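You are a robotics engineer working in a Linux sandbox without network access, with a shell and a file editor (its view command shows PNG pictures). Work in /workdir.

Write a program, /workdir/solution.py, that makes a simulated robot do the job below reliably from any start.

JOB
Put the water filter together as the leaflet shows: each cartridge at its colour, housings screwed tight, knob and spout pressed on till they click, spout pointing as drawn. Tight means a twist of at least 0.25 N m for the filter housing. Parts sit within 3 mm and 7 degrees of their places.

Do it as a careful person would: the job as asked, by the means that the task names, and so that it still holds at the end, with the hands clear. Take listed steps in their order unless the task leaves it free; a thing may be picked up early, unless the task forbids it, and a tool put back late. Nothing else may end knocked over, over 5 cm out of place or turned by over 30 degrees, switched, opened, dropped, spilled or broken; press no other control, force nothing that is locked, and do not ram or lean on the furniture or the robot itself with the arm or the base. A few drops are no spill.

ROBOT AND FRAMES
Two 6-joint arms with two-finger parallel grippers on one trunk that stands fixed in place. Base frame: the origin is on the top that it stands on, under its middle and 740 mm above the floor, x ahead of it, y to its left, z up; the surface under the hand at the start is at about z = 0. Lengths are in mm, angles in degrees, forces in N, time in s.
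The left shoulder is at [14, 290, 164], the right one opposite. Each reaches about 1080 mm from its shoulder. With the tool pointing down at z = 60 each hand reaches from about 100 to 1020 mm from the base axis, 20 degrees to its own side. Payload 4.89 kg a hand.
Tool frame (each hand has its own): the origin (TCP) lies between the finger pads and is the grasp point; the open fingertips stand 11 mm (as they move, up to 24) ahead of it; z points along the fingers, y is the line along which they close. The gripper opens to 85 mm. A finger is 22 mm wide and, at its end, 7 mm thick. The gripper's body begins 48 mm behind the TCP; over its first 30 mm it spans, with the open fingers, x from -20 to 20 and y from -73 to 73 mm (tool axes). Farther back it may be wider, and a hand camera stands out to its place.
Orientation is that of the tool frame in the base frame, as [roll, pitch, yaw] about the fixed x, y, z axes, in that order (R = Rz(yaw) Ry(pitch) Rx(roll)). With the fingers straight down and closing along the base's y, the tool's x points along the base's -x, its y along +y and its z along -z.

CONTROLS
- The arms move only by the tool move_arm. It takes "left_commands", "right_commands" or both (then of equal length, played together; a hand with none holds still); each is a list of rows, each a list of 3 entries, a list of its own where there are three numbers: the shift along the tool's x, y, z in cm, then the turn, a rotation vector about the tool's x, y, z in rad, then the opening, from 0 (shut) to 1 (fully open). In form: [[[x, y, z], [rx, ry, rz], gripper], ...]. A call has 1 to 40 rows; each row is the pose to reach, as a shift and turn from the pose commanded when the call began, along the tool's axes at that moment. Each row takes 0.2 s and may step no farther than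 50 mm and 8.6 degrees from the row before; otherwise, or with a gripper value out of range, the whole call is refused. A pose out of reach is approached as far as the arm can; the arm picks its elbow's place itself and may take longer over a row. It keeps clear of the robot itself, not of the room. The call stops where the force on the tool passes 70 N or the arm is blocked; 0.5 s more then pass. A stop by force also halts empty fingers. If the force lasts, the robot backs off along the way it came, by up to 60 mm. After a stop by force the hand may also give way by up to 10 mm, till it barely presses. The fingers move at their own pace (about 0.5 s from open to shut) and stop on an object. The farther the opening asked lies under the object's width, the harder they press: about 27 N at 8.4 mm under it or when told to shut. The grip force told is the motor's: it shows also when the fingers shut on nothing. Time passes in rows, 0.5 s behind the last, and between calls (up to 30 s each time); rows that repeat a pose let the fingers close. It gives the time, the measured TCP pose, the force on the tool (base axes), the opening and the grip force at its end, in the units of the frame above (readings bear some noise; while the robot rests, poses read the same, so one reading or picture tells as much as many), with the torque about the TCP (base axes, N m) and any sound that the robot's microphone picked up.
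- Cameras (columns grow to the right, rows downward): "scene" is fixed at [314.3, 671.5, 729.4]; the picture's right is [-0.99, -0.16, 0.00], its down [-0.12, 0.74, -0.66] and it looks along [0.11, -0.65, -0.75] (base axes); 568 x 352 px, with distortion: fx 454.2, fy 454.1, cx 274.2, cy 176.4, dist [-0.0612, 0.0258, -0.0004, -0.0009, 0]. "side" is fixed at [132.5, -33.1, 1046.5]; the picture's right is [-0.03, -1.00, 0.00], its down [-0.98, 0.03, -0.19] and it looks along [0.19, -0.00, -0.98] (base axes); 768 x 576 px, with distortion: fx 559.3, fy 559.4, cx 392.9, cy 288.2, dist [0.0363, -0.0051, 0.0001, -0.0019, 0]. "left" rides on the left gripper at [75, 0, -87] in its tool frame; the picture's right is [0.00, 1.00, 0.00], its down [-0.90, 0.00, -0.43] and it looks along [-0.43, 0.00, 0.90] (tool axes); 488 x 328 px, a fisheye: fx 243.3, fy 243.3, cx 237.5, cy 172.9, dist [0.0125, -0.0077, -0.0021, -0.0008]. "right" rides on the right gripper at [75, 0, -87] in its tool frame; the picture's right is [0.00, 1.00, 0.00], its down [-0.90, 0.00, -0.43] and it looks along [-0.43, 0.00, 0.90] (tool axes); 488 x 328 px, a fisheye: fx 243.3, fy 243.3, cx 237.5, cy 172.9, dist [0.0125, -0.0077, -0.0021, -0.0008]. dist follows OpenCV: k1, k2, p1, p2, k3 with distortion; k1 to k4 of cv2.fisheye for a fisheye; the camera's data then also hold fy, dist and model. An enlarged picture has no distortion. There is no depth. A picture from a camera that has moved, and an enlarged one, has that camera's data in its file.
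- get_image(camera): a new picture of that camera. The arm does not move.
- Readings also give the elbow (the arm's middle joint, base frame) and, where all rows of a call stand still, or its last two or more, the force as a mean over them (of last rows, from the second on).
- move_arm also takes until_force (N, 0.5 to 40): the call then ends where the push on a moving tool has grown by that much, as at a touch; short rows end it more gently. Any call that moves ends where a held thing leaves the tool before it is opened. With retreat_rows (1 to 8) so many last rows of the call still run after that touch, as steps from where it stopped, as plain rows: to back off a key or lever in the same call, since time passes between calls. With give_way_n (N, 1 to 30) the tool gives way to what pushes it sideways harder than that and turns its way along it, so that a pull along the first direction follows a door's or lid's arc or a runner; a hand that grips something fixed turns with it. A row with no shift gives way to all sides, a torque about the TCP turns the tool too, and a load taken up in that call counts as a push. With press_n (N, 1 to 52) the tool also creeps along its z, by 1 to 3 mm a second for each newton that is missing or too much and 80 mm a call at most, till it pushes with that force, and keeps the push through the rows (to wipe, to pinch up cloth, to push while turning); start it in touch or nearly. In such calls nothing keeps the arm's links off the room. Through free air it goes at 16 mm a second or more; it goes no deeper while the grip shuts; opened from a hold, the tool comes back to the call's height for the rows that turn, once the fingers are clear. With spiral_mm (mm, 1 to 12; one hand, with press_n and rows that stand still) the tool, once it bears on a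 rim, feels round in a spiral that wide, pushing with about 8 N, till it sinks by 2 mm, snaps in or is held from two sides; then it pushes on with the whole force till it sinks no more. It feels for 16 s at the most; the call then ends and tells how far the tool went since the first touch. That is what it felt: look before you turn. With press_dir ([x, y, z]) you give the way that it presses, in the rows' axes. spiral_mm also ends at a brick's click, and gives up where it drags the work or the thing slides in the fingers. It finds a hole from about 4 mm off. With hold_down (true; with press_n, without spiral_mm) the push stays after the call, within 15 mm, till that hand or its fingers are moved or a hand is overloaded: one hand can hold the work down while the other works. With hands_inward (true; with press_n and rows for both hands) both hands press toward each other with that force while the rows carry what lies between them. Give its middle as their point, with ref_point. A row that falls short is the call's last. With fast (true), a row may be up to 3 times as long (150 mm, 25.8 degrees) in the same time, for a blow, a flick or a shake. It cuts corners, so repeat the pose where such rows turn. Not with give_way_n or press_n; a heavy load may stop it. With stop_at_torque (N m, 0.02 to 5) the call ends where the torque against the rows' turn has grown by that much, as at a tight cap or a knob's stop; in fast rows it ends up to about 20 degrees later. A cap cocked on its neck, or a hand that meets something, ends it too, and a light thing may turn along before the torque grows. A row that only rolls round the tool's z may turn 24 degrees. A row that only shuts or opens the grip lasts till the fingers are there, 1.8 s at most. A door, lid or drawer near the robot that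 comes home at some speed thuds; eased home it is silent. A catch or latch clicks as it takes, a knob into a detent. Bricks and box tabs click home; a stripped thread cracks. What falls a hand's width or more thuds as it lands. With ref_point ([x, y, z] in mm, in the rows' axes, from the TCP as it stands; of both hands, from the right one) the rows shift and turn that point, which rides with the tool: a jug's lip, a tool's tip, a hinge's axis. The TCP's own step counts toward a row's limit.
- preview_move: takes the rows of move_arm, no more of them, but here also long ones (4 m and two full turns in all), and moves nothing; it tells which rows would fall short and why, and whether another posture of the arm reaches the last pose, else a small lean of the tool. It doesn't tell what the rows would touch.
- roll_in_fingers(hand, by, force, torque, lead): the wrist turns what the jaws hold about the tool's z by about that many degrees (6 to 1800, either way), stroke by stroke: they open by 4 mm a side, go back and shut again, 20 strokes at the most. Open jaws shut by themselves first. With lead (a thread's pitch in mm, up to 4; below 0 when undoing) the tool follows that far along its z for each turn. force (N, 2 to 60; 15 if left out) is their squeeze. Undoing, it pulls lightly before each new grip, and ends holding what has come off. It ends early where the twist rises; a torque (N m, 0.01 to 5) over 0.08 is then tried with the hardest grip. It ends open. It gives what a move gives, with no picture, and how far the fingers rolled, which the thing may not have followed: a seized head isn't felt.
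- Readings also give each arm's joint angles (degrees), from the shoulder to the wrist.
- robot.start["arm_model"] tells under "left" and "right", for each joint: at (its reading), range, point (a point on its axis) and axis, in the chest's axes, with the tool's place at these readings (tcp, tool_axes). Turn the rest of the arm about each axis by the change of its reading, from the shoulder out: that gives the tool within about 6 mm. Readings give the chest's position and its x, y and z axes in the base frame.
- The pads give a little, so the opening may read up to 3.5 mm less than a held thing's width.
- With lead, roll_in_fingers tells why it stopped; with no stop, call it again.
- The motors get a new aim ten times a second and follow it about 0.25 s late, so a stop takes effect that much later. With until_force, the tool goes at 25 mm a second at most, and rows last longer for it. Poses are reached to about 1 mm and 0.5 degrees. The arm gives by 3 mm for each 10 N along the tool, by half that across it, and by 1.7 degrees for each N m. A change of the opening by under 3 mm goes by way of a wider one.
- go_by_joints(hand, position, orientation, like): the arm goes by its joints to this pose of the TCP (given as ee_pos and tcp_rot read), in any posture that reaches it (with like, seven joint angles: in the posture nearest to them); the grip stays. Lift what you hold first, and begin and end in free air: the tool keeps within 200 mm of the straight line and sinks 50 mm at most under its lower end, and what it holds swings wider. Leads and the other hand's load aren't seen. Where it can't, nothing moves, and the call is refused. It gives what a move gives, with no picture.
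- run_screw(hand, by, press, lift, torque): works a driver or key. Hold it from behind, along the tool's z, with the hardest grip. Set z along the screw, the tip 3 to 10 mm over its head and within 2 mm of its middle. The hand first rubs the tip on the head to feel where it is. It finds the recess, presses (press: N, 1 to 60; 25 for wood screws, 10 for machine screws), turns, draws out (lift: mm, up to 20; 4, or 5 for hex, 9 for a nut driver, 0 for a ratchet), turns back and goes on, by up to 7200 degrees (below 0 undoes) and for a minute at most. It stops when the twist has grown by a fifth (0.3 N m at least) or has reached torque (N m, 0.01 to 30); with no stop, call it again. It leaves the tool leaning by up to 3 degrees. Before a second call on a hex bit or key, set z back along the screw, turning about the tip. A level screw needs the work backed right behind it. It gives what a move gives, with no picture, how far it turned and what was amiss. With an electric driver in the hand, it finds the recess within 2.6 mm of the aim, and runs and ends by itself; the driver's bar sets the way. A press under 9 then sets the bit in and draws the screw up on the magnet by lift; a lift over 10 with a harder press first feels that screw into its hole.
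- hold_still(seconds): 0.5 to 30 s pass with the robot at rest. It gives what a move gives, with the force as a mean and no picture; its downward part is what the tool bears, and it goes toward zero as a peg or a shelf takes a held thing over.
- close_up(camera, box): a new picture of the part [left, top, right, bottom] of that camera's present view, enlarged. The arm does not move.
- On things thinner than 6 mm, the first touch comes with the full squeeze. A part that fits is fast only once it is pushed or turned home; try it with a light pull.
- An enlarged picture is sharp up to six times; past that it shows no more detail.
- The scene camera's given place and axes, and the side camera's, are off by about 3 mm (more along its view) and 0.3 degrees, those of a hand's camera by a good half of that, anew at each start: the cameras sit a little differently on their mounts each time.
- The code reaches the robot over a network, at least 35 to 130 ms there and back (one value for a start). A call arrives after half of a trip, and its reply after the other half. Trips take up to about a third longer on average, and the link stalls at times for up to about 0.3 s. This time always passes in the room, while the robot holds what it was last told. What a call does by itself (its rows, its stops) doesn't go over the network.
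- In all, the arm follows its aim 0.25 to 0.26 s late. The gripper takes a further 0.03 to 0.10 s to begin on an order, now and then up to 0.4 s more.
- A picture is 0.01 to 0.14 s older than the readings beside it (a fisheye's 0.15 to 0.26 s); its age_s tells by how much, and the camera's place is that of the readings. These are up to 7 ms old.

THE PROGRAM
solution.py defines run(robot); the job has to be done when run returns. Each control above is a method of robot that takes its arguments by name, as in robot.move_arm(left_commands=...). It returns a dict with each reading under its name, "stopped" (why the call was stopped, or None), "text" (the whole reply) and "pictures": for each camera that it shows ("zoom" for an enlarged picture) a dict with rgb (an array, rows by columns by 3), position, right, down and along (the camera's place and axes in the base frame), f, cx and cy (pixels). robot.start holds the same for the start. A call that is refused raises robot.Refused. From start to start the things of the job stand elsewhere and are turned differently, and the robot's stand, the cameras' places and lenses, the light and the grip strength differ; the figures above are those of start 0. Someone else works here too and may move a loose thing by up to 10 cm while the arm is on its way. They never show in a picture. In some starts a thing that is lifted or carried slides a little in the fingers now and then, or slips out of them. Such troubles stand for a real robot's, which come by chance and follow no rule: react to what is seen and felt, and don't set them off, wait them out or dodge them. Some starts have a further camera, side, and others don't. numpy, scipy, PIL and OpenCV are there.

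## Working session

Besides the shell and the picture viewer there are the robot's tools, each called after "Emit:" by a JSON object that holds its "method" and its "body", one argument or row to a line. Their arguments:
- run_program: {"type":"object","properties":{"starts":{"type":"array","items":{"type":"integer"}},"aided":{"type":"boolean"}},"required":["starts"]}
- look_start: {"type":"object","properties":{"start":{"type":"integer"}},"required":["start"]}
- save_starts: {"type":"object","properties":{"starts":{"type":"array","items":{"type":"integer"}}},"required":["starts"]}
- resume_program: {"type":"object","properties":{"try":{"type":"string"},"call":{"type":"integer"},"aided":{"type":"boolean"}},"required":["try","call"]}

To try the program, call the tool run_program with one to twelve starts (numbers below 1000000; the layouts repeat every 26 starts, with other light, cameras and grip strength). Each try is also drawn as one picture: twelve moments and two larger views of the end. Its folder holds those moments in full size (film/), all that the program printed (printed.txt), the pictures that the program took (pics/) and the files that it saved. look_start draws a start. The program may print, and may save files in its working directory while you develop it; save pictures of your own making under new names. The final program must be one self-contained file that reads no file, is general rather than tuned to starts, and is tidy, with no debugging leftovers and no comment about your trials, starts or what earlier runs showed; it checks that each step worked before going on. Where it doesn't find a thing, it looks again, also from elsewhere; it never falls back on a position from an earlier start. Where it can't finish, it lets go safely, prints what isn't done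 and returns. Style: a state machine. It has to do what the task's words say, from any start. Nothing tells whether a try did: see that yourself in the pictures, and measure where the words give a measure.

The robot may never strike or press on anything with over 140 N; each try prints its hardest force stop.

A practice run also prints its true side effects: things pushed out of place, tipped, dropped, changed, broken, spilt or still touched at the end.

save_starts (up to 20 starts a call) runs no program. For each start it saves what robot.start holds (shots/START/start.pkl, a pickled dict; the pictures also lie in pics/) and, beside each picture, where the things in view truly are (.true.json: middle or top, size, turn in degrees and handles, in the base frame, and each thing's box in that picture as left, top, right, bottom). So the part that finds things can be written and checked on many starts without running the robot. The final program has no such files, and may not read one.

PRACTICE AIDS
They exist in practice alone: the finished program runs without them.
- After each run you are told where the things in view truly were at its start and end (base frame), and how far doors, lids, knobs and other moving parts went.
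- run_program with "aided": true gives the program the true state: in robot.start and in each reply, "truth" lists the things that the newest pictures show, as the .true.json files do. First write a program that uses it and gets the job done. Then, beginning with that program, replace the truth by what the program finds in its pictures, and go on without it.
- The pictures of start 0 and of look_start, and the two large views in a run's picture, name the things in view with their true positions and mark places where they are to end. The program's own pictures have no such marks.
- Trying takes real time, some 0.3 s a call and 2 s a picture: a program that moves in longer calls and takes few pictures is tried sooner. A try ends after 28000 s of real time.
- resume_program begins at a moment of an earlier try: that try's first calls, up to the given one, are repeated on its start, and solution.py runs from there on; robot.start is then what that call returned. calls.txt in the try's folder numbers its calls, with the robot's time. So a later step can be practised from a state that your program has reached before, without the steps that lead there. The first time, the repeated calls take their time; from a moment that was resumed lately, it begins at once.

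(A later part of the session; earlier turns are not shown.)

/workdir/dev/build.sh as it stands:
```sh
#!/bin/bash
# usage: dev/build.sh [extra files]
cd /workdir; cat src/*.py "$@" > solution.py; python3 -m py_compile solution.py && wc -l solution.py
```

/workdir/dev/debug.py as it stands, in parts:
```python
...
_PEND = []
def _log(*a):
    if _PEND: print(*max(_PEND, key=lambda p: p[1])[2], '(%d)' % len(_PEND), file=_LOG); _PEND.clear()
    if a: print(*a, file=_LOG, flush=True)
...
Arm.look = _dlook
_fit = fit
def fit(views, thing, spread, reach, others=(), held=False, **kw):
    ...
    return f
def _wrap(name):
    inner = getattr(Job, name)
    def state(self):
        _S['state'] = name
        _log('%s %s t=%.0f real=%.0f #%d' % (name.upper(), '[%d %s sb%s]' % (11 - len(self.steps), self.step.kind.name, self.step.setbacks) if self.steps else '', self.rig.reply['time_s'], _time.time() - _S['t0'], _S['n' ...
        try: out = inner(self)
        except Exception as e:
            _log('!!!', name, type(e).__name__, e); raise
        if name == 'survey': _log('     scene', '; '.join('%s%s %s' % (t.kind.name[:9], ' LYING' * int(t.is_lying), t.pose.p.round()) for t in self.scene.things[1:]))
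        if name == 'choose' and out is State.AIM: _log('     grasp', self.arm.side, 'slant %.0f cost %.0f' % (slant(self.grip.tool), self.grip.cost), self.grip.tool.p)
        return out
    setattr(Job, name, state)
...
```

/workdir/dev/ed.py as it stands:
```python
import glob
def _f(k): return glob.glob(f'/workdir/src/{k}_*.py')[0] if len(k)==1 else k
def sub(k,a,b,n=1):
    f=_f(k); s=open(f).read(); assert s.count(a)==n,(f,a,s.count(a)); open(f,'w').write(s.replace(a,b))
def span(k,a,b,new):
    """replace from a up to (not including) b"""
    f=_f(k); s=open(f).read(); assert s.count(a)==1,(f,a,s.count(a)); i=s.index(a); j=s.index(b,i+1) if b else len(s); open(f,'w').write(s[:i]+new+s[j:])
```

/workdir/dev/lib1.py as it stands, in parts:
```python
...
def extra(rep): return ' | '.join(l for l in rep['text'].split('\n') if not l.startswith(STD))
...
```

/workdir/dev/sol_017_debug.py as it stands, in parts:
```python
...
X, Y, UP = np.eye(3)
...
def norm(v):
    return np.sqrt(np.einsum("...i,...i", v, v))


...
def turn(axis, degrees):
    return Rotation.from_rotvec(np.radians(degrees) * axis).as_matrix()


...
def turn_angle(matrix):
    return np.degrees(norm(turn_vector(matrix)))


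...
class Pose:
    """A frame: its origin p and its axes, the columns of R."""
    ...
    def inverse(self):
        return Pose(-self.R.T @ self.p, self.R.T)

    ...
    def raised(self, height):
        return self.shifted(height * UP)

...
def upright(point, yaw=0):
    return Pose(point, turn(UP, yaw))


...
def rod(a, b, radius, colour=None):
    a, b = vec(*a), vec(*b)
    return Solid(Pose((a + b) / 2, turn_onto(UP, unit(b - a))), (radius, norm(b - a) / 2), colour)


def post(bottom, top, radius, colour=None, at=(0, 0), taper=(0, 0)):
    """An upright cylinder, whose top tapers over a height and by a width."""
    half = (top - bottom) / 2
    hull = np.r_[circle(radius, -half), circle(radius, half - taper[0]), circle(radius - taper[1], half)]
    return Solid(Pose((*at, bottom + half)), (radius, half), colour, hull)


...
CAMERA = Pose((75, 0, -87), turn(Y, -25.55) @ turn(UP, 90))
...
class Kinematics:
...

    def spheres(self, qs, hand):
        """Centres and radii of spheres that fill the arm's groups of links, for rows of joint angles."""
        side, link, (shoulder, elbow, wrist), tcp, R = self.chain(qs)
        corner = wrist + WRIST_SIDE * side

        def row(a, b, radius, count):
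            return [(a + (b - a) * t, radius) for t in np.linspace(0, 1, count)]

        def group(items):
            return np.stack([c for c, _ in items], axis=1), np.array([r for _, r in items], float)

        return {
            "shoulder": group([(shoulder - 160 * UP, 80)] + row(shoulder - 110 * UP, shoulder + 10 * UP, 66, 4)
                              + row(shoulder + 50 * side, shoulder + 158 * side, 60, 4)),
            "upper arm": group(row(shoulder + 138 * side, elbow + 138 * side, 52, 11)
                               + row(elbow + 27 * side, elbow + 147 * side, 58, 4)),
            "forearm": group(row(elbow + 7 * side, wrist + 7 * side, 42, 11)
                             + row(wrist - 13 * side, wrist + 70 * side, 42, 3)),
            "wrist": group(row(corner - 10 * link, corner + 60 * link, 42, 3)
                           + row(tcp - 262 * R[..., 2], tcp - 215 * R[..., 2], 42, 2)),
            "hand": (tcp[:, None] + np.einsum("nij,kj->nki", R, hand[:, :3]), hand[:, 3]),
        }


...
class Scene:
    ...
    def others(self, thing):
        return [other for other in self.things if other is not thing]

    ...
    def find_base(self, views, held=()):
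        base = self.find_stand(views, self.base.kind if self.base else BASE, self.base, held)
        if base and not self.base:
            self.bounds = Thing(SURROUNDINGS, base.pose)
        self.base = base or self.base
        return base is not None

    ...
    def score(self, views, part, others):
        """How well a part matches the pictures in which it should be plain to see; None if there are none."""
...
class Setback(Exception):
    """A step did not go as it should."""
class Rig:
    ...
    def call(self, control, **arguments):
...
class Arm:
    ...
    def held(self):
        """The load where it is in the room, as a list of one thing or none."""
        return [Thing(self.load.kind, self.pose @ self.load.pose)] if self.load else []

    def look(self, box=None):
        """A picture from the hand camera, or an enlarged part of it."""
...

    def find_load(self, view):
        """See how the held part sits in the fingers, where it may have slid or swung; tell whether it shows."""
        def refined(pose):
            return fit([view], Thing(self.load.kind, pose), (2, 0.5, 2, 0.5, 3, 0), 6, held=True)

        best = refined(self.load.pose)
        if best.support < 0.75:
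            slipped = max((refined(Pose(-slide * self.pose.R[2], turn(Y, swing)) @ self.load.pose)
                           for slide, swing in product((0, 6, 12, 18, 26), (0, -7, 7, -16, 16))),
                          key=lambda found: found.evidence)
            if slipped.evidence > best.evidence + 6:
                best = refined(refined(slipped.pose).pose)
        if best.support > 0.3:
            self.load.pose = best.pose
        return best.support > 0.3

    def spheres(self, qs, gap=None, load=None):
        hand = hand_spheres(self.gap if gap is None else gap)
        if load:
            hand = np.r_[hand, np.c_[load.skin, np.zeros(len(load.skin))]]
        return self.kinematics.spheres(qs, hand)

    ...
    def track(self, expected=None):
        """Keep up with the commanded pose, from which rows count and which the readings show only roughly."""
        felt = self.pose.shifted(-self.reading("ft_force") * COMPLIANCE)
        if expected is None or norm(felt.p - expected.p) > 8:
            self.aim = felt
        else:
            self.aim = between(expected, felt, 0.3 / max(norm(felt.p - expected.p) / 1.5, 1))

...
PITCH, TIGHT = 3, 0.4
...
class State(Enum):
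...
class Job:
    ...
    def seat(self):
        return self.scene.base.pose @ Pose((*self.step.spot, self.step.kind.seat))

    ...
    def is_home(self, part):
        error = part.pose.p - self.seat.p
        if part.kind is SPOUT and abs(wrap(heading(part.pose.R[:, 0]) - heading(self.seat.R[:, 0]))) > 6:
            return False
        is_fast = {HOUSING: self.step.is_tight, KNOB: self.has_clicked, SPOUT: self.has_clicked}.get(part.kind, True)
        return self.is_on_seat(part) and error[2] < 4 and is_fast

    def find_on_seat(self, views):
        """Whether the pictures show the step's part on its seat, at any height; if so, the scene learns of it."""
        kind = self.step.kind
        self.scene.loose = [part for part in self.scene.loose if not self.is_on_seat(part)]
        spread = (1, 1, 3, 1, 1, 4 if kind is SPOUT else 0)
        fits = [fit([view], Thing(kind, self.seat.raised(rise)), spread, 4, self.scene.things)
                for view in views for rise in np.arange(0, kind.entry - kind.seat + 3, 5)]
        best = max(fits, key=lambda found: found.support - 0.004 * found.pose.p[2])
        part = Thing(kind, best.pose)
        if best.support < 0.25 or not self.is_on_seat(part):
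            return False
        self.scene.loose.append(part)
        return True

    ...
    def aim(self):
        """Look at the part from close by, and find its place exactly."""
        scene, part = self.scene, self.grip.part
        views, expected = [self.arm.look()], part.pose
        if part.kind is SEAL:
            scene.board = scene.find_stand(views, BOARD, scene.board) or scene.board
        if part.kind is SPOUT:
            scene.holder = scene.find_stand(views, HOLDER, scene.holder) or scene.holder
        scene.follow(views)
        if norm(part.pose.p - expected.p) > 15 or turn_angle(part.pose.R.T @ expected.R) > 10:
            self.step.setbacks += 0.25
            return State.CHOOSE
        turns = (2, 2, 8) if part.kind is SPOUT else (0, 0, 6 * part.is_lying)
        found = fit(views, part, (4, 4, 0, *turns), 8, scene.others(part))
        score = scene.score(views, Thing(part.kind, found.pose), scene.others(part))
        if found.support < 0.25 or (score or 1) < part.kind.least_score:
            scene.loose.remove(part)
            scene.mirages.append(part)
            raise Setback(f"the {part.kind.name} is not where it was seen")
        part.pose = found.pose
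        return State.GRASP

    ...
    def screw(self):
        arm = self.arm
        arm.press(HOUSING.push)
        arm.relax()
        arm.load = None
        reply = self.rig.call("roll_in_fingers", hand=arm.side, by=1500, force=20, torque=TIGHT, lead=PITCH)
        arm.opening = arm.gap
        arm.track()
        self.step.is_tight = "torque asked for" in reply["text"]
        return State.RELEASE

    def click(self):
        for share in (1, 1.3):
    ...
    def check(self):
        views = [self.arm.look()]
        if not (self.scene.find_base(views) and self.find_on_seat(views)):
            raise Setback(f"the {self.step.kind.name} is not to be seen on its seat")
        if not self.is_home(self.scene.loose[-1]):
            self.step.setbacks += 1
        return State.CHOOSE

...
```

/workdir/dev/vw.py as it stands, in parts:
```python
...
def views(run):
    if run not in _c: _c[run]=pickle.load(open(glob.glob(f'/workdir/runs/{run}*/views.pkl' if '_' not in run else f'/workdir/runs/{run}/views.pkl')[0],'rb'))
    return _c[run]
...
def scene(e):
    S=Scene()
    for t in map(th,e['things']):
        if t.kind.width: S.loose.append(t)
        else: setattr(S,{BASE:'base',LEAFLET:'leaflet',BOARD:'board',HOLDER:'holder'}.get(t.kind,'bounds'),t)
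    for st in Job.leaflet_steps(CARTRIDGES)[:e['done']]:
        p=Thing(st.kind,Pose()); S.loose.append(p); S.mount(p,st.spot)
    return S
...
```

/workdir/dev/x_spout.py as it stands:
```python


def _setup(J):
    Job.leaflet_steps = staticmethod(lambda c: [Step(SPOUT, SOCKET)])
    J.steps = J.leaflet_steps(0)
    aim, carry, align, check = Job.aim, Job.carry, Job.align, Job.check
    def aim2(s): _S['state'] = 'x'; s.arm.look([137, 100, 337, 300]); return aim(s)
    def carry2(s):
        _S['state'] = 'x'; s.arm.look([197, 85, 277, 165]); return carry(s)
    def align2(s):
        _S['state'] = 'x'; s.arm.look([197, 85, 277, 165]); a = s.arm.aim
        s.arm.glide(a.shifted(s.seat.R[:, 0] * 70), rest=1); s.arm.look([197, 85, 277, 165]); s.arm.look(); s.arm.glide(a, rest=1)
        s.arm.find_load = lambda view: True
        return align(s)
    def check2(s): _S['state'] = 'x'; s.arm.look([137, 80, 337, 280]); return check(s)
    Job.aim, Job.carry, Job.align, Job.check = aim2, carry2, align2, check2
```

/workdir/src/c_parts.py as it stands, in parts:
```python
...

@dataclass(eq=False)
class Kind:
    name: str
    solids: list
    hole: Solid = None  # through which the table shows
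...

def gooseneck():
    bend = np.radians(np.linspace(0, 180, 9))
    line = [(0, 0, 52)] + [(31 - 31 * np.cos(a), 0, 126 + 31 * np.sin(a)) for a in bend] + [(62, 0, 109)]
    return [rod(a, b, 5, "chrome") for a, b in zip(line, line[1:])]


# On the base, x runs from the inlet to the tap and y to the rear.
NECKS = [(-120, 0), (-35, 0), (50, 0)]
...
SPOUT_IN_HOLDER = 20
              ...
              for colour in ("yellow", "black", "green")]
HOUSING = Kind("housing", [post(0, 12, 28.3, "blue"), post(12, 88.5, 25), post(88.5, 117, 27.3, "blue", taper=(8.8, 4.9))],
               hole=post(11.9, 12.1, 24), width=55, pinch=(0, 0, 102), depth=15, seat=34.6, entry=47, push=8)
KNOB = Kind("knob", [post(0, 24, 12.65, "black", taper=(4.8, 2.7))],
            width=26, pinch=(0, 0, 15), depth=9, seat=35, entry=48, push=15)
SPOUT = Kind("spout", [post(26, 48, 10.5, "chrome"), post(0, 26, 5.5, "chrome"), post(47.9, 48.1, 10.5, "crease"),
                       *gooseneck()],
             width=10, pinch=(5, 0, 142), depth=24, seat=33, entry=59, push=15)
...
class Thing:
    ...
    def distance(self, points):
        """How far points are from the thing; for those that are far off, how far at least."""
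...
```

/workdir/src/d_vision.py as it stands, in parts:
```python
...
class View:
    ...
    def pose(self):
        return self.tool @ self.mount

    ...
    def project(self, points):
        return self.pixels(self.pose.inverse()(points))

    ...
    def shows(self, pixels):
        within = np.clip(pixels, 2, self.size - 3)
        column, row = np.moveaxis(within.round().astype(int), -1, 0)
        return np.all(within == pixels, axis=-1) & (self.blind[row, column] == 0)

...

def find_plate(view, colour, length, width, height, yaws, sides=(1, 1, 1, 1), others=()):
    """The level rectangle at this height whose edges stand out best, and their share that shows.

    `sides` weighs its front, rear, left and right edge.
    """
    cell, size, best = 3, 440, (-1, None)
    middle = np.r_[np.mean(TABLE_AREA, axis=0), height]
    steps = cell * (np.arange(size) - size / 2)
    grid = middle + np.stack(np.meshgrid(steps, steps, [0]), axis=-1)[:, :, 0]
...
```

```bash
cd /workdir/dev && python3 - <<'EOF'
from ed import *
span('c','def gooseneck():','# On the base, x runs','''def gooseneck():
    bend = np.radians(np.linspace(0, 180, 9))
    line = [(0, 0, 54)] + [(30.3 * (1 - np.cos(a)), 0, 126 + 30.3 * np.sin(a)) for a in bend] + [(60.6, 0, 109)]
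    return [rod(a, b, 4.7, "chrome") for a, b in zip(line, line[1:])]


''')
span('c','HOUSING = Kind(','KNOB = Kind','''HOUSING = Kind("housing", [post(0, 12, 28, "blue"), post(12, 89, 25), post(89, 117, 27.2, "blue", taper=(7.5, 4.4))],
               hole=post(11.9, 12.1, 24), width=55, pinch=(0, 0, 102), depth=15, seat=34.6, entry=47, push=8)
''')
span('c','SPOUT = Kind(','''

@dataclass(eq=False)
class Thing''','''SPOUT = Kind("spout", [post(25.3, 50.4, 10.5, "chrome"), post(0, 25.3, 5.8, "chrome"),
                       post(50.3, 50.5, 10.5, "crease"), *gooseneck()],
             width=10, pinch=(5, 0, 142), depth=24, seat=33, entry=59, push=15)
''')
sub('d','''def find_plate(view,''','''def best_fit(views, kind, guesses, spread, reach, others=(), held=False):
    """Fit from several first guesses. The first is the likeliest, and stands unless another is clearly better."""
    def refined(pose):
        return fit(views, Thing(kind, pose), spread, reach, others, held)

    likeliest = refined(guesses[0])
    if likeliest.support > 0.85:
        return likeliest
    best = max(map(refined, guesses[1:]), key=lambda found: found.evidence, default=likeliest)
    if best.evidence < 1.1 * max(likeliest.evidence, 0) + 2:
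        return likeliest
    return max((best, refined(best.pose)), key=lambda found: found.evidence)


def find_plate(view,''')
span('f','    def find_load(self, view):','    def spheres(self, qs','''    def closer(self, view, part, solids=slice(None)):
        """A picture that is good enough to measure a part in: chrome needs an enlarged one."""
        if part.kind.colour != "chrome":
            return view
        pixels = view.project(part.pose(np.concatenate([solid.hull for solid in part.kind.solids[solids]])))
        middle, half = (pixels.min(axis=0) + pixels.max(axis=0)) / 2, np.ptp(pixels, axis=0).max() / 2 + 25
        middle = np.clip(middle, 40, view.size - 40)
        return self.look(np.clip([middle - half, middle + half], 0, view.size).round().astype(int).ravel().tolist())

    def find_load(self, view):
        """See how the held part sits in the fingers, where it may have slid or swung; tell whether it shows."""
        load, down = self.load, -self.pose.R[2]
        step = min(np.degrees(6 / norm(load.pose.p)), 8)
        swings = sorted(np.r_[-np.arange(step, 18, step), np.arange(0, 18, step)], key=abs)
        guesses = [Pose(slide * down, turn(Y, swing)) @ load.pose for slide in (0, 6, 12, 18, 26) for swing in swings]
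        view = self.closer(view, self.held[0], slice(3))
        found = best_fit([view], load.kind, guesses, (2, 0.5, 2, 0.5, 2, 0), 5, held=True)
        if found.support > 0.3:
            load.pose = found.pose
        return found.support > 0.3

''')
span('h','''        spread = (1, 1, 3, 1, 1, 4''','''        part = Thing(kind, best.pose)''','''        guesses = [self.seat.raised(rise) for rise in np.arange(0, kind.entry - kind.seat + 3, 4)]
        best = max((best_fit([view], kind, guesses, (1, 1, 2, 1, 1, 3 * (kind is SPOUT)), 4, self.scene.things)
                    for view in views), key=lambda found: found.evidence)
''')
span('h','''        turns = (2, 2, 8) if''','''        score = scene.score(views, Thing(part.kind, found''','''        yaws = (0, -5, 5, -10, 10) if part.kind is SPOUT else (0,)
        if part.kind is SPOUT and scene.holder.distance(part.pose.p[None])[0] < 0:
            part.pose = Pose(scene.holder.pose.p + SPOUT_IN_HOLDER * UP, part.pose.R)
        found = best_fit([self.arm.closer(views[0], part)], part.kind,
                         [part.pose @ upright((0, 0, 0), yaw) for yaw in yaws],
                         (1.5, 1.5, 0, 0, 0, 3) if part.kind is SPOUT else (4, 4, 0, 0, 0, 6 * part.is_lying),
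                         4 if part.kind is SPOUT else 8, scene.others(part))
''')
span('h','''        reply = self.rig.call("roll_in_fingers"''','''        return State.RELEASE

    def click''','''        for _ in range(3):
            reply = self.rig.call("roll_in_fingers", hand=arm.side, by=1500, force=20, torque=TIGHT, lead=PITCH)
            if reply["stopped"]:
                break
        arm.opening = arm.gap
        arm.track()
        self.step.is_tight = "torque asked for" in reply["text"]
''')
sub('h','''        if not (self.scene.find_base(views) and self.find_on_seat(views)):''','''        if not self.scene.find_base(views):
            raise Setback("the base is not where it was")
        if not self.find_on_seat([self.arm.closer(views[0], Thing(self.step.kind, self.seat))]):''')
sub('h','error[2] < 4 and','error[2] < 4.5 and')
d='/workdir/dev/debug.py'
span(d,'_fit = fit','def _wrap(name):','''def _note(v, kind, guess, f, held, extra=''):
    P = v.tool @ f.pose if held else f.pose
    _VIEWS[v.index]['fits'].append((kind.name, P.p, P.R, f.support, held))
    key = {'yellow': 'sediment', 'black': 'carbon', 'green': 'mineral'}.get(kind.name.split()[0], kind.name)
    mid = P((27.5, 0, 81) if kind is SPOUT else (0, 8.5, 32) if key == 'base' else (0, 0, kind.height / 2))
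    tr = [t for t in _VIEWS[v.index]['truth'] if t['name'].replace('cartridge', '').strip().endswith(key)]
    t = min(tr, key=lambda t: norm(mid - t['centre']), default=None)
    if _S['state'] != 'survey' or f.support > .3 and kind.width:
        if _PEND and _PEND[0][0] != (kind.name, extra[:1]): _log()
        _PEND.append(((kind.name, extra[:1]), f.support, ('     fit v%d %s%s sup %.2f ev %.0f at %s moved %s turned %.1f' % (v.index, kind.name, ' HELD' * held, f.support, f.evidence, P.p, f.pose.p - guess.p, turn_angle(f.pose.R @ guess.R.T)),
         'err %s tilt %.1f/%s' % (mid - t['centre'], P.tilt, t['tilt']) if t else '', extra)))
_fit, _best_fit = fit, best_fit
def fit(views, thing, spread, reach, others=(), held=False, **kw):
    f = _fit(views, thing, spread, reach, others, held, **kw)
    if not _S.get('quiet'): _note(views[-1], thing.kind, thing.pose, f, held, 'mount %s' % (CAMERA.inverse() @ f.mount).p if kw else '')
    return f
def best_fit(views, kind, guesses, spread, reach, others=(), held=False):
    _S['quiet'] = True; f = _best_fit(views, kind, guesses, spread, reach, others, held); _S['quiet'] = False
    _note(views[-1], kind, guesses[0], f, held); return f
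''')
EOF
cd ..; dev/build.sh dev/debug.py; grep -h "fingers rolled" runs/017_start1/calls.txt | head -2; python3 - <<'EOF'
import re
print(open('/workdir/runs/017_start1/calls.txt').read().count('\n'))
EOF
```

```text
1678 solution.py
283
```

Emit:
{"method": "run_program", "body": {
  "starts": [0,3,5,6,7,8,9,10,11,12,13,14],
  "aided": true
}}

```text
start 0: the program ran to its end; ended at 615 s after 245 calls; force stops 0; side effects: none; picture: runs/019_start0/film.png
truly, at the start (base frame, mm): filter seal middle [230.0, 134.0, 20.0], turned 110.0 degrees; sediment cartridge middle [355.0, 342.0, 45.0], turned 109.0 degrees; filter seal middle [256.0, 64.0, 20.0], turned 110.0 degrees; carbon cartridge middle [513.0, 152.0, 45.0], turned 80.0 degrees; filter seal middle [281.0, -7.0, 20.0], turned 110.0 degrees; mineral cartridge middle [368.0, 237.0, 45.0], turned -97.0 degrees; filter housing middle [257.0, -235.0, 59.0], turned 13.0 degrees; filter housing middle [266.0, -335.0, 59.0], turned -7.0 degrees; filter housing middle [368.0, -203.0, 59.0], turned -31.0 degrees; filter spout middle [448.0, -347.0, 101.0], turned -60.0 degrees; filter tap knob middle [292.0, -147.0, 12.0], turned -73.0 degrees; water filter leaflet middle [661.0, 55.0, 133.0], turned -91.0 degrees; spout holder middle [433.0, -322.0, 23.0], turned -85.0 degrees; water filter base middle [413.0, 30.0, 32.0], turned -90.0 degrees; tall plate hoop middle [506.0, -580.0, 64.0], turned -90.0 degrees; tall plate hoop middle [464.0, -580.0, 64.0], turned -90.0 degrees
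truly, at the end (base frame, mm): filter seal middle [402.0, 149.0, 33.0], turned 169.0 degrees; sediment cartridge middle [403.0, 148.0, 92.0], turned 110.0 degrees; filter seal middle [402.0, 63.0, 33.0], turned 170.0 degrees; carbon cartridge middle [403.0, 63.0, 92.0], turned 80.0 degrees; filter seal middle [403.0, -23.0, 33.0], turned 155.0 degrees; mineral cartridge middle [404.0, -22.0, 92.0], turned -82.0 degrees; filter housing middle [403.0, 63.0, 93.0], turned 33.0 degrees; filter housing middle [402.0, 148.0, 93.0], turned 60.0 degrees; filter housing middle [403.0, -22.0, 93.0], turned -24.0 degrees; filter spout middle [427.0, -137.0, 114.0], turned -90.0 degrees; filter tap knob middle [376.0, -110.0, 47.0], turned -88.0 degrees
The water filter is assembled.
t 615.0 real 998 calls 245

start 3: the program ran to its end; ended at 741 s after 292 calls; force stops 0; side effects: none; picture: runs/019_start3/film.png
truly, at the start (base frame, mm): filter seal middle [209.0, 189.0, 20.0], turned 81.0 degrees; sediment cartridge middle [476.0, 439.0, 45.0], turned 20.0 degrees; filter seal middle [196.0, 115.0, 20.0], turned 81.0 degrees; carbon cartridge middle [463.0, 318.0, 45.0], turned -68.0 degrees; filter seal middle [184.0, 41.0, 20.0], turned 81.0 degrees; mineral cartridge middle [344.0, 313.0, 45.0], turned -95.0 degrees; filter housing middle [217.0, -166.0, 59.0], turned 51.0 degrees; filter housing middle [271.0, -305.0, 59.0], turned 21.0 degrees; filter housing middle [323.0, -177.0, 59.0], turned 79.0 degrees; filter spout middle [475.0, -278.0, 101.0], turned -71.0 degrees; filter tap knob middle [116.0, -45.0, 12.0], turned 155.0 degrees; water filter leaflet middle [619.0, 100.0, 133.0], turned -90.0 degrees; spout holder middle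 [466.0, -251.0, 23.0], turned -96.0 degrees; water filter base middle [363.0, 80.0, 32.0], turned -90.0 degrees; tall plate hoop middle [456.0, -530.0, 64.0], turned -90.0 degrees
truly, at the end (base frame, mm): filter seal middle [356.0, 198.0, 33.0], turned 20.0 degrees; sediment cartridge middle [356.0, 197.0, 92.0], turned 5.0 degrees; filter seal middle [355.0, 113.0, 33.0], turned 147.0 degrees; carbon cartridge middle [355.0, 113.0, 92.0], turned -68.0 degrees; filter seal middle [354.0, 28.0, 33.0], turned 155.0 degrees; mineral cartridge middle [355.0, 28.0, 92.0], turned -104.0 degrees; filter housing middle [355.0, 113.0, 93.0], turned 10.0 degrees; filter housing middle [355.0, 198.0, 93.0], turned 11.0 degrees; filter housing middle [354.0, 28.0, 93.0], turned 99.0 degrees; filter spout middle [475.0, -278.0, 101.0], turned -71.0 degrees; filter tap knob middle [325.0, -60.0, 47.0], turned 65.0 degrees
check: the knob is not to be seen on its seat
choose: no hand can reach the knob
choose: no hand can reach the knob
choose: no hand can reach the knob
choose: no hand can reach the knob
choose: no hand can reach the knob
choose: no hand can reach the knob
choose: no hand can reach the knob
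choose: no hand can reach the knob
Not done: the knob at (138, -28) on the base.
Not done: the spout at (138, 24) on the base.
t 741.0 real 1125 calls 292

start 5: the program ran to its end; ended at 632 s after 291 calls; force stops 0; side effects: none; picture: runs/019_start5/film.png
truly, at the start (base frame, mm): filter seal middle [203.0, 235.0, 20.0], turned 104.0 degrees; sediment cartridge middle [376.0, 409.0, 45.0], turned -38.0 degrees; filter seal middle [221.0, 162.0, 20.0], turned 104.0 degrees; carbon cartridge middle [400.0, 325.0, 45.0], turned 149.0 degrees; filter seal middle [239.0, 89.0, 20.0], turned 104.0 degrees; mineral cartridge middle [209.0, 323.0, 45.0], turned 82.0 degrees; filter housing middle [207.0, -190.0, 59.0], turned 105.0 degrees; filter housing middle [292.0, -286.0, 59.0], turned -2.0 degrees; filter housing middle [301.0, -156.0, 59.0], turned -72.0 degrees; filter spout middle [452.0, -258.0, 101.0], turned -100.0 degrees; filter tap knob middle [163.0, -45.0, 12.0], turned -90.0 degrees; water filter leaflet middle [598.0, 225.0, 133.0], turned -88.0 degrees; spout holder middle [457.0, -230.0, 23.0], turned -125.0 degrees; water filter base middle [363.0, 80.0, 32.0], turned -90.0 degrees
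truly, at the end (base frame, mm): filter seal middle [354.0, 29.0, 33.0], turned 148.0 degrees; sediment cartridge middle [354.0, 199.0, 92.0], turned -38.0 degrees; filter seal middle [354.0, 199.0, 33.0], turned 163.0 degrees; carbon cartridge middle [354.0, 114.0, 92.0], turned 134.0 degrees; filter seal middle [354.0, 114.0, 33.0], turned 164.0 degrees; mineral cartridge middle [354.0, 29.0, 92.0], turned 81.0 degrees; filter housing middle [354.0, 199.0, 93.0], turned 90.0 degrees; filter housing middle [354.0, 114.0, 93.0], turned 21.0 degrees; filter housing middle [354.0, 29.0, 93.0], turned -147.0 degrees; filter spout middle [378.0, -86.0, 114.0], turned -90.0 degrees; filter tap knob middle [326.0, -59.0, 47.0], turned -75.0 degrees
The water filter is assembled.
t 631.9 real 1017 calls 291

start 6: the program ran to its end; ended at 771 s after 369 calls; force stops 0; side effects: none; picture: runs/019_start6/film.png
truly, at the start (base frame, mm): filter seal middle [139.0, 208.0, 20.0], turned 96.0 degrees; sediment cartridge middle [192.0, 506.0, 45.0], turned -105.0 degrees; filter seal middle [147.0, 133.0, 20.0], turned 96.0 degrees; carbon cartridge middle [351.0, 408.0, 45.0], turned -99.0 degrees; filter seal middle [155.0, 58.0, 20.0], turned 96.0 degrees; mineral cartridge middle [139.0, 315.0, 45.0], turned -156.0 degrees; filter housing middle [112.0, -161.0, 59.0], turned -129.0 degrees; filter housing middle [209.0, -284.0, 59.0], turned -155.0 degrees; filter housing middle [266.0, -188.0, 59.0], turned 162.0 degrees; filter spout middle [386.0, -210.0, 101.0], turned -87.0 degrees; filter tap knob middle [170.0, -21.0, 12.0], turned -61.0 degrees; water filter leaflet middle [560.0, 40.0, 133.0], turned -93.0 degrees; spout holder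 middle [385.0, -181.0, 23.0], turned -112.0 degrees; water filter base middle [313.0, 80.0, 32.0], turned -90.0 degrees
truly, at the end (base frame, mm): filter seal middle [301.0, 30.0, 33.0], turned 169.0 degrees; sediment cartridge middle [303.0, 201.0, 92.0], turned 141.0 degrees; filter seal middle [302.0, 200.0, 33.0], turned 146.0 degrees; carbon cartridge middle [302.0, 116.0, 92.0], turned -101.0 degrees; filter seal middle [302.0, 115.0, 33.0], turned 171.0 degrees; mineral cartridge middle [302.0, 31.0, 92.0], turned 112.0 degrees; filter housing middle [303.0, 200.0, 93.0], turned -142.0 degrees; filter housing middle [302.0, 30.0, 93.0], turned 10.0 degrees; filter housing middle [302.0, 115.0, 93.0], turned -178.0 degrees; filter spout middle [386.0, -210.0, 101.0], turned -87.0 degrees; filter tap knob middle [170.0, -21.0, 12.0], turned -61.0 degrees
aim: the knob is not where it was seen
aim: the knob is not where it was seen
choose: no hand can reach the knob
choose: no hand can reach the knob
choose: no hand can reach the knob
choose: no hand can reach the knob
choose: no hand can reach the knob
choose: no hand can reach the knob
Not done: the knob at (138, -28) on the base.
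Not done: the spout at (138, 24) on the base.
t 770.6 real 1103 calls 369

start 7: the program ran to its end; ended at 605 s after 233 calls; force stops 0; side effects: none; picture: runs/019_start7/film.png
truly, at the start (base frame, mm): filter seal middle [259.0, 277.0, 20.0], turned 94.0 degrees; sediment cartridge middle [339.0, 529.0, 45.0], turned 56.0 degrees; filter seal middle [264.0, 203.0, 20.0], turned 94.0 degrees; carbon cartridge middle [499.0, 406.0, 45.0], turned -95.0 degrees; filter seal middle [268.0, 128.0, 20.0], turned 94.0 degrees; mineral cartridge middle [297.0, 401.0, 45.0], turned 172.0 degrees; filter housing middle [281.0, -13.0, 59.0], turned -94.0 degrees; filter housing middle [305.0, -150.0, 59.0], turned 136.0 degrees; filter housing middle [409.0, -55.0, 59.0], turned 91.0 degrees; filter spout middle [522.0, -175.0, 101.0], turned -87.0 degrees; filter tap knob middle [269.0, 51.0, 12.0], turned 118.0 degrees; water filter leaflet middle [630.0, 152.0, 133.0], turned -85.0 degrees; spout holder middle [520.0, -146.0, 23.0], turned -112.0 degrees; water filter base middle [413.0, 180.0, 32.0], turned -90.0 degrees; seal board middle [264.0, 203.0, 9.0], turned -86.0 degrees
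truly, at the end (base frame, mm): filter seal middle [403.0, 300.0, 33.0], turned 19.0 degrees; sediment cartridge middle [404.0, 300.0, 92.0], turned 57.0 degrees; filter seal middle [403.0, 216.0, 33.0], turned 170.0 degrees; carbon cartridge middle [404.0, 215.0, 92.0], turned -95.0 degrees; filter seal middle [403.0, 130.0, 33.0], turned 169.0 degrees; mineral cartridge middle [404.0, 129.0, 92.0], turned 172.0 degrees; filter housing middle [403.0, 300.0, 93.0], turned -60.0 degrees; filter housing middle [403.0, 130.0, 93.0], turned 97.0 degrees; filter housing middle [403.0, 215.0, 93.0], turned 55.0 degrees; filter spout middle [427.0, 15.0, 114.0], turned -91.0 degrees; filter tap knob middle [376.0, 42.0, 47.0], turned 148.0 degrees
The water filter is assembled.
t 605.0 real 898 calls 233

start 8: the program ran to its end; ended at 704 s after 280 calls; force stops 0; side effects: none; picture: runs/019_start8/film.png
truly, at the start (base frame, mm): filter seal middle [258.0, 195.0, 20.0], turned 73.0 degrees; sediment cartridge middle [477.0, 363.0, 45.0], turned -105.0 degrees; filter seal middle [237.0, 123.0, 20.0], turned 73.0 degrees; carbon cartridge middle [522.0, 202.0, 45.0], turned 154.0 degrees; filter seal middle [215.0, 51.0, 20.0], turned 73.0 degrees; mineral cartridge middle [307.0, 357.0, 45.0], turned 30.0 degrees; filter housing middle [131.0, -65.0, 59.0], turned 70.0 degrees; filter housing middle [431.0, -293.0, 59.0], turned -35.0 degrees; filter housing middle [386.0, -106.0, 59.0], turned 121.0 degrees; filter spout middle [574.0, -204.0, 101.0], turned -73.0 degrees; filter tap knob middle [230.0, -39.0, 12.0], turned 59.0 degrees; spout holder middle [565.0, -177.0, 23.0], turned -98.0 degrees; water filter leaflet middle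 [666.0, 119.0, 133.0], turned -91.0 degrees; water filter base middle [413.0, 130.0, 32.0], turned -90.0 degrees; tall plate hoop middle [506.0, -480.0, 64.0], turned -90.0 degrees; tall plate hoop middle [464.0, -480.0, 64.0], turned -90.0 degrees
truly, at the end (base frame, mm): filter seal middle [402.0, 250.0, 33.0], turned 16.0 degrees; sediment cartridge middle [403.0, 251.0, 92.0], turned -104.0 degrees; filter seal middle [401.0, 166.0, 33.0], turned 167.0 degrees; carbon cartridge middle [402.0, 166.0, 92.0], turned 154.0 degrees; filter seal middle [401.0, 81.0, 33.0], turned 160.0 degrees; mineral cartridge middle [402.0, 80.0, 92.0], turned 33.0 degrees; filter housing middle [402.0, 250.0, 93.0], turned 137.0 degrees; filter housing middle [401.0, 80.0, 93.0], turned -76.0 degrees; filter housing middle [402.0, 165.0, 93.0], turned -149.0 degrees; filter spout middle [574.0, -204.0, 101.0], turned -73.0 degrees; filter tap knob middle [230.0, -39.0, 12.0], turned 59.0 degrees
choose: no hand can reach the knob
choose: no hand can reach the knob
choose: no hand can reach the knob
choose: no hand can reach the knob
choose: no hand can reach the knob
choose: no hand can reach the knob
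choose: no hand can reach the knob
choose: no hand can reach the knob
Not done: the knob at (138, -28) on the base.
Not done: the spout at (138, 24) on the base.
t 704.2 real 1095 calls 280

start 9: the program ran to its end; ended at 471 s after 243 calls; force stops 0; side effects: none; picture: runs/019_start9/film.png
truly, at the start (base frame, mm): filter seal middle [209.0, 188.0, 20.0], turned 78.0 degrees; sediment cartridge middle [474.0, 353.0, 45.0], turned 133.0 degrees; filter seal middle [194.0, 115.0, 20.0], turned 78.0 degrees; carbon cartridge middle [380.0, 315.0, 45.0], turned -133.0 degrees; filter seal middle [178.0, 41.0, 20.0], turned 78.0 degrees; mineral cartridge middle [297.0, 349.0, 45.0], turned 6.0 degrees; filter housing middle [255.0, -201.0, 59.0], turned 42.0 degrees; filter housing middle [317.0, -345.0, 59.0], turned -178.0 degrees; filter housing middle [352.0, -150.0, 59.0], turned 87.0 degrees; filter spout middle [458.0, -225.0, 101.0], turned -89.0 degrees; filter tap knob middle [89.0, 48.0, 12.0], turned 81.0 degrees; water filter leaflet middle [619.0, 100.0, 133.0], turned -90.0 degrees; spout holder middle [458.0, -196.0, 23.0], turned -114.0 degrees; water filter base middle [363.0, 80.0, 32.0], turned -90.0 degrees; tall plate hoop middle [456.0, -530.0, 64.0], turned -90.0 degrees
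truly, at the end (base frame, mm): filter seal middle [352.0, 200.0, 33.0], turned 17.0 degrees; sediment cartridge middle [352.0, 199.0, 92.0], turned 119.0 degrees; filter seal middle [353.0, 114.0, 33.0], turned 169.0 degrees; carbon cartridge middle [354.0, 319.0, 18.0], turned -43.0 degrees; filter seal middle [354.0, 30.0, 33.0], turned 170.0 degrees; mineral cartridge middle [297.0, 349.0, 45.0], turned 6.0 degrees; filter housing middle [255.0, -201.0, 59.0], turned 42.0 degrees; filter housing middle [317.0, -345.0, 59.0], turned -178.0 degrees; filter housing middle [352.0, -150.0, 59.0], turned 87.0 degrees; filter spout middle [458.0, -225.0, 101.0], turned -89.0 degrees; filter tap knob middle [89.0, 48.0, 12.0], turned 81.0 degrees
grasp: the black cartridge slipped out of the fingers
recover: the left arm did not get to its goal: stopped in row 2 (left hand): the held thing left the tool; the commanded pose is now the measured one
aim: the black cartridge is not where it was seen
aim: the black cartridge is not where it was seen
aim: the black cartridge is not where it was seen
choose: no black cartridge is to be seen
insert: the black cartridge does not find its seat
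insert: the black cartridge does not find its seat
insert: the black cartridge does not find its seat
Not done: the black cartridge at (-35, 0) on the base.
Not done: the green cartridge at (50, 0) on the base.
Not done: the housing at (-120, 0) on the base.
Not done: the housing at (-35, 0) on the base.
Not done: the housing at (50, 0) on the base.
Not done: the knob at (138, -28) on the base.
Not done: the spout at (138, 24) on the base.
t 470.5 real 707 calls 243

start 10: the program ran to its end; ended at 620 s after 245 calls; force stops 0; side effects: none; picture: runs/019_start10/film.png
truly, at the start (base frame, mm): filter seal middle [223.0, 73.0, 20.0], turned 107.0 degrees; sediment cartridge middle [419.0, 291.0, 45.0], turned 78.0 degrees; filter seal middle [244.0, 2.0, 20.0], turned 107.0 degrees; carbon cartridge middle [512.0, 155.0, 45.0], turned -149.0 degrees; filter seal middle [266.0, -70.0, 20.0], turned 107.0 degrees; mineral cartridge middle [284.0, 223.0, 45.0], turned -140.0 degrees; filter housing middle [277.0, -325.0, 59.0], turned 88.0 degrees; filter housing middle [414.0, -326.0, 59.0], turned 33.0 degrees; filter housing middle [365.0, -204.0, 59.0], turned 70.0 degrees; filter spout middle [520.0, -342.0, 101.0], turned -93.0 degrees; filter tap knob middle [276.0, -211.0, 12.0], turned 77.0 degrees; water filter leaflet middle [657.0, 49.0, 133.0], turned -88.0 degrees; tall plate hoop middle [506.0, -580.0, 64.0], turned -90.0 degrees; tall plate hoop middle [464.0, -580.0, 64.0], turned -90.0 degrees; tall plate hoop middle [422.0, -580.0, 64.0], turned -90.0 degrees; low plate hoop middle [378.0, -580.0, 46.0], turned -90.0 degrees
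truly, at the end (base frame, mm): filter seal middle [402.0, 150.0, 33.0], turned 168.0 degrees; sediment cartridge middle [402.0, 150.0, 92.0], turned 62.0 degrees; filter seal middle [403.0, 66.0, 33.0], turned 167.0 degrees; carbon cartridge middle [403.0, 65.0, 92.0], turned -149.0 degrees; filter seal middle [403.0, -20.0, 33.0], turned 152.0 degrees; mineral cartridge middle [403.0, -21.0, 92.0], turned -140.0 degrees; filter housing middle [402.0, 150.0, 93.0], turned 61.0 degrees; filter housing middle [403.0, -20.0, 93.0], turned 54.0 degrees; filter housing middle [403.0, 65.0, 93.0], turned 33.0 degrees; filter spout middle [427.0, -135.0, 114.0], turned -90.0 degrees; filter tap knob middle [375.0, -108.0, 47.0], turned 92.0 degrees
The water filter is assembled.
t 620.4 real 988 calls 245

start 11: the program ran to its end; ended at 805 s after 337 calls; force stops 0; side effects: none; picture: runs/019_start11/film.png
truly, at the start (base frame, mm): filter seal middle [242.0, 171.0, 20.0], turned 87.0 degrees; sediment cartridge middle [264.0, 372.0, 45.0], turned 95.0 degrees; filter seal middle [238.0, 96.0, 20.0], turned 87.0 degrees; carbon cartridge middle [476.0, 298.0, 45.0], turned -81.0 degrees; filter seal middle [234.0, 21.0, 20.0], turned 87.0 degrees; mineral cartridge middle [248.0, 300.0, 45.0], turned -45.0 degrees; filter housing middle [282.0, -129.0, 59.0], turned 170.0 degrees; filter housing middle [361.0, -337.0, 59.0], turned 94.0 degrees; filter housing middle [402.0, -134.0, 59.0], turned 178.0 degrees; filter spout middle [591.0, -243.0, 101.0], turned -73.0 degrees; filter tap knob middle [256.0, -55.0, 12.0], turned 75.0 degrees; water filter leaflet middle [637.0, 71.0, 133.0], turned -91.0 degrees; spout holder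 middle [583.0, -215.0, 23.0], turned -98.0 degrees; water filter base middle [413.0, 80.0, 32.0], turned -90.0 degrees; tall plate hoop middle [506.0, -530.0, 64.0], turned -90.0 degrees; tall plate hoop middle [464.0, -530.0, 64.0], turned -90.0 degrees
truly, at the end (base frame, mm): filter seal middle [402.0, 199.0, 33.0], turned 12.0 degrees; sediment cartridge middle [403.0, 199.0, 92.0], turned 8.0 degrees; filter seal middle [404.0, 114.0, 33.0], turned 162.0 degrees; carbon cartridge middle [403.0, 115.0, 92.0], turned -81.0 degrees; filter seal middle [404.0, 29.0, 33.0], turned 162.0 degrees; mineral cartridge middle [403.0, 30.0, 92.0], turned -91.0 degrees; filter housing middle [403.0, 199.0, 93.0], turned -170.0 degrees; filter housing middle [403.0, 114.0, 93.0], turned 55.0 degrees; filter housing middle [403.0, 29.0, 93.0], turned -160.0 degrees; filter spout middle [591.0, -243.0, 101.0], turned -73.0 degrees; filter tap knob middle [256.0, -55.0, 12.0], turned 75.0 degrees
aim: the knob is not where it was seen
aim: the knob is not where it was seen
choose: no hand can reach the knob
choose: no hand can reach the knob
choose: no hand can reach the knob
choose: no hand can reach the knob
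choose: no hand can reach the knob
choose: no hand can reach the knob
choose: no hand can reach the knob
Not done: the knob at (138, -28) on the base.
Not done: the spout at (138, 24) on the base.
t 804.7 real 1192 calls 337

start 12: the program ran to its end; ended at 635 s after 265 calls; force stops 0; side effects: none; picture: runs/019_start12/film.png
truly, at the start (base frame, mm): filter seal middle [259.0, 165.0, 20.0], turned 90.0 degrees; sediment cartridge middle [442.0, 408.0, 45.0], turned -102.0 degrees; filter seal middle [259.0, 90.0, 20.0], turned 90.0 degrees; carbon cartridge middle [379.0, 296.0, 45.0], turned -99.0 degrees; filter seal middle [258.0, 15.0, 20.0], turned 90.0 degrees; mineral cartridge middle [266.0, 315.0, 45.0], turned -30.0 degrees; filter housing middle [190.0, -183.0, 59.0], turned -116.0 degrees; filter housing middle [308.0, -323.0, 59.0], turned 70.0 degrees; filter housing middle [298.0, -202.0, 59.0], turned -107.0 degrees; filter spout middle [615.0, -304.0, 101.0], turned -62.0 degrees; filter tap knob middle [188.0, -5.0, 12.0], turned 116.0 degrees; spout holder middle [602.0, -278.0, 23.0], turned -87.0 degrees; water filter leaflet middle [631.0, 14.0, 133.0], turned -101.0 degrees; tall plate hoop middle [506.0, -580.0, 64.0], turned -90.0 degrees; water filter base middle [413.0, 30.0, 32.0], turned -90.0 degrees; tall plate hoop middle [464.0, -580.0, 64.0], turned -90.0 degrees
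truly, at the end (base frame, mm): filter seal middle [403.0, 148.0, 33.0], turned 14.0 degrees; sediment cartridge middle [404.0, 148.0, 92.0], turned -101.0 degrees; filter seal middle [403.0, 63.0, 33.0], turned 166.0 degrees; carbon cartridge middle [404.0, 64.0, 92.0], turned -99.0 degrees; filter seal middle [403.0, -22.0, 33.0], turned 165.0 degrees; mineral cartridge middle [404.0, -21.0, 92.0], turned -75.0 degrees; filter housing middle [403.0, 149.0, 93.0], turned -124.0 degrees; filter housing middle [403.0, 64.0, 93.0], turned 100.0 degrees; filter housing middle [403.0, -21.0, 93.0], turned -100.0 degrees; filter spout middle [428.0, -137.0, 114.0], turned -90.0 degrees; filter tap knob middle [376.0, -109.0, 47.0], turned 12.0 degrees
grasp: the housing slipped out of the fingers
The water filter is assembled.
t 634.8 real 1009 calls 265

start 13: the program ran to its end; ended at 650 s after 287 calls; force stops 0; side effects: none; picture: runs/019_start13/film.png
truly, at the start (base frame, mm): filter seal middle [186.0, 204.0, 20.0], turned 110.0 degrees; sediment cartridge middle [453.0, 360.0, 45.0], turned 151.0 degrees; filter seal middle [211.0, 133.0, 20.0], turned 110.0 degrees; carbon cartridge middle [470.0, 180.0, 45.0], turned 17.0 degrees; filter seal middle [236.0, 62.0, 20.0], turned 110.0 degrees; mineral cartridge middle [275.0, 310.0, 45.0], turned 159.0 degrees; filter housing middle [165.0, -157.0, 59.0], turned -131.0 degrees; filter housing middle [311.0, -251.0, 59.0], turned -14.0 degrees; filter housing middle [372.0, -145.0, 59.0], turned 93.0 degrees; filter spout middle [498.0, -207.0, 101.0], turned -63.0 degrees; filter tap knob middle [244.0, -55.0, 12.0], turned 123.0 degrees; water filter leaflet middle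 [619.0, 100.0, 133.0], turned -90.0 degrees; spout holder middle [485.0, -181.0, 23.0], turned -88.0 degrees; water filter base middle [363.0, 80.0, 32.0], turned -90.0 degrees; tall plate hoop middle [456.0, -530.0, 64.0], turned -90.0 degrees; tall plate hoop middle [414.0, -530.0, 64.0], turned -90.0 degrees
truly, at the end (base frame, mm): filter seal middle [355.0, 199.0, 33.0], turned 145.0 degrees; sediment cartridge middle [355.0, 199.0, 92.0], turned 151.0 degrees; filter seal middle [354.0, 115.0, 33.0], turned 168.0 degrees; carbon cartridge middle [355.0, 114.0, 92.0], turned 16.0 degrees; filter seal middle [354.0, 29.0, 33.0], turned 169.0 degrees; mineral cartridge middle [355.0, 29.0, 92.0], turned 145.0 degrees; filter housing middle [355.0, 199.0, 93.0], turned -141.0 degrees; filter housing middle [354.0, 29.0, 93.0], turned 177.0 degrees; filter housing middle [354.0, 114.0, 93.0], turned 53.0 degrees; filter spout middle [377.0, -86.0, 114.0], turned -91.0 degrees; filter tap knob middle [326.0, -59.0, 47.0], turned -132.0 degrees
carry: the housing slipped out of the fingers
carry: the housing slipped out of the fingers
The water filter is assembled.
t 649.9 real 1000 calls 287

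start 14: the program ran to its end; ended at 626 s after 239 calls; force stops 0; side effects: none; picture: runs/019_start14/film.png
truly, at the start (base frame, mm): filter seal middle [242.0, 127.0, 20.0], turned 92.0 degrees; sediment cartridge middle [492.0, 342.0, 45.0], turned 171.0 degrees; filter seal middle [244.0, 52.0, 20.0], turned 92.0 degrees; carbon cartridge middle [403.0, 272.0, 45.0], turned -77.0 degrees; filter seal middle [247.0, -23.0, 20.0], turned 92.0 degrees; mineral cartridge middle [247.0, 257.0, 45.0], turned 83.0 degrees; filter housing middle [175.0, -221.0, 59.0], turned -73.0 degrees; filter housing middle [293.0, -305.0, 59.0], turned 178.0 degrees; filter housing middle [325.0, -217.0, 59.0], turned 110.0 degrees; filter spout middle [500.0, -359.0, 101.0], turned -85.0 degrees; filter tap knob middle [114.0, -23.0, 12.0], turned 123.0 degrees; water filter leaflet middle [629.0, 5.0, 133.0], turned -98.0 degrees; spout holder middle [498.0, -330.0, 23.0], turned -110.0 degrees; tall plate hoop middle [506.0, -580.0, 64.0], turned -90.0 degrees; tall plate hoop middle [464.0, -580.0, 64.0], turned -90.0 degrees; water filter base middle [413.0, 30.0, 32.0], turned -90.0 degrees
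truly, at the end (base frame, mm): filter seal middle [404.0, 149.0, 33.0], turned 16.0 degrees; sediment cartridge middle [405.0, 149.0, 92.0], turned 171.0 degrees; filter seal middle [404.0, 63.0, 33.0], turned 167.0 degrees; carbon cartridge middle [405.0, 64.0, 92.0], turned -78.0 degrees; filter seal middle [404.0, -21.0, 33.0], turned 167.0 degrees; mineral cartridge middle [404.0, -21.0, 92.0], turned 82.0 degrees; filter housing middle [404.0, 149.0, 93.0], turned -89.0 degrees; filter housing middle [404.0, 64.0, 93.0], turned -164.0 degrees; filter housing middle [404.0, -21.0, 93.0], turned 53.0 degrees; filter spout middle [427.0, -136.0, 114.0], turned -91.0 degrees; filter tap knob middle [375.0, -109.0, 47.0], turned 17.0 degrees
The water filter is assembled.
t 625.7 real 1009 calls 239
```

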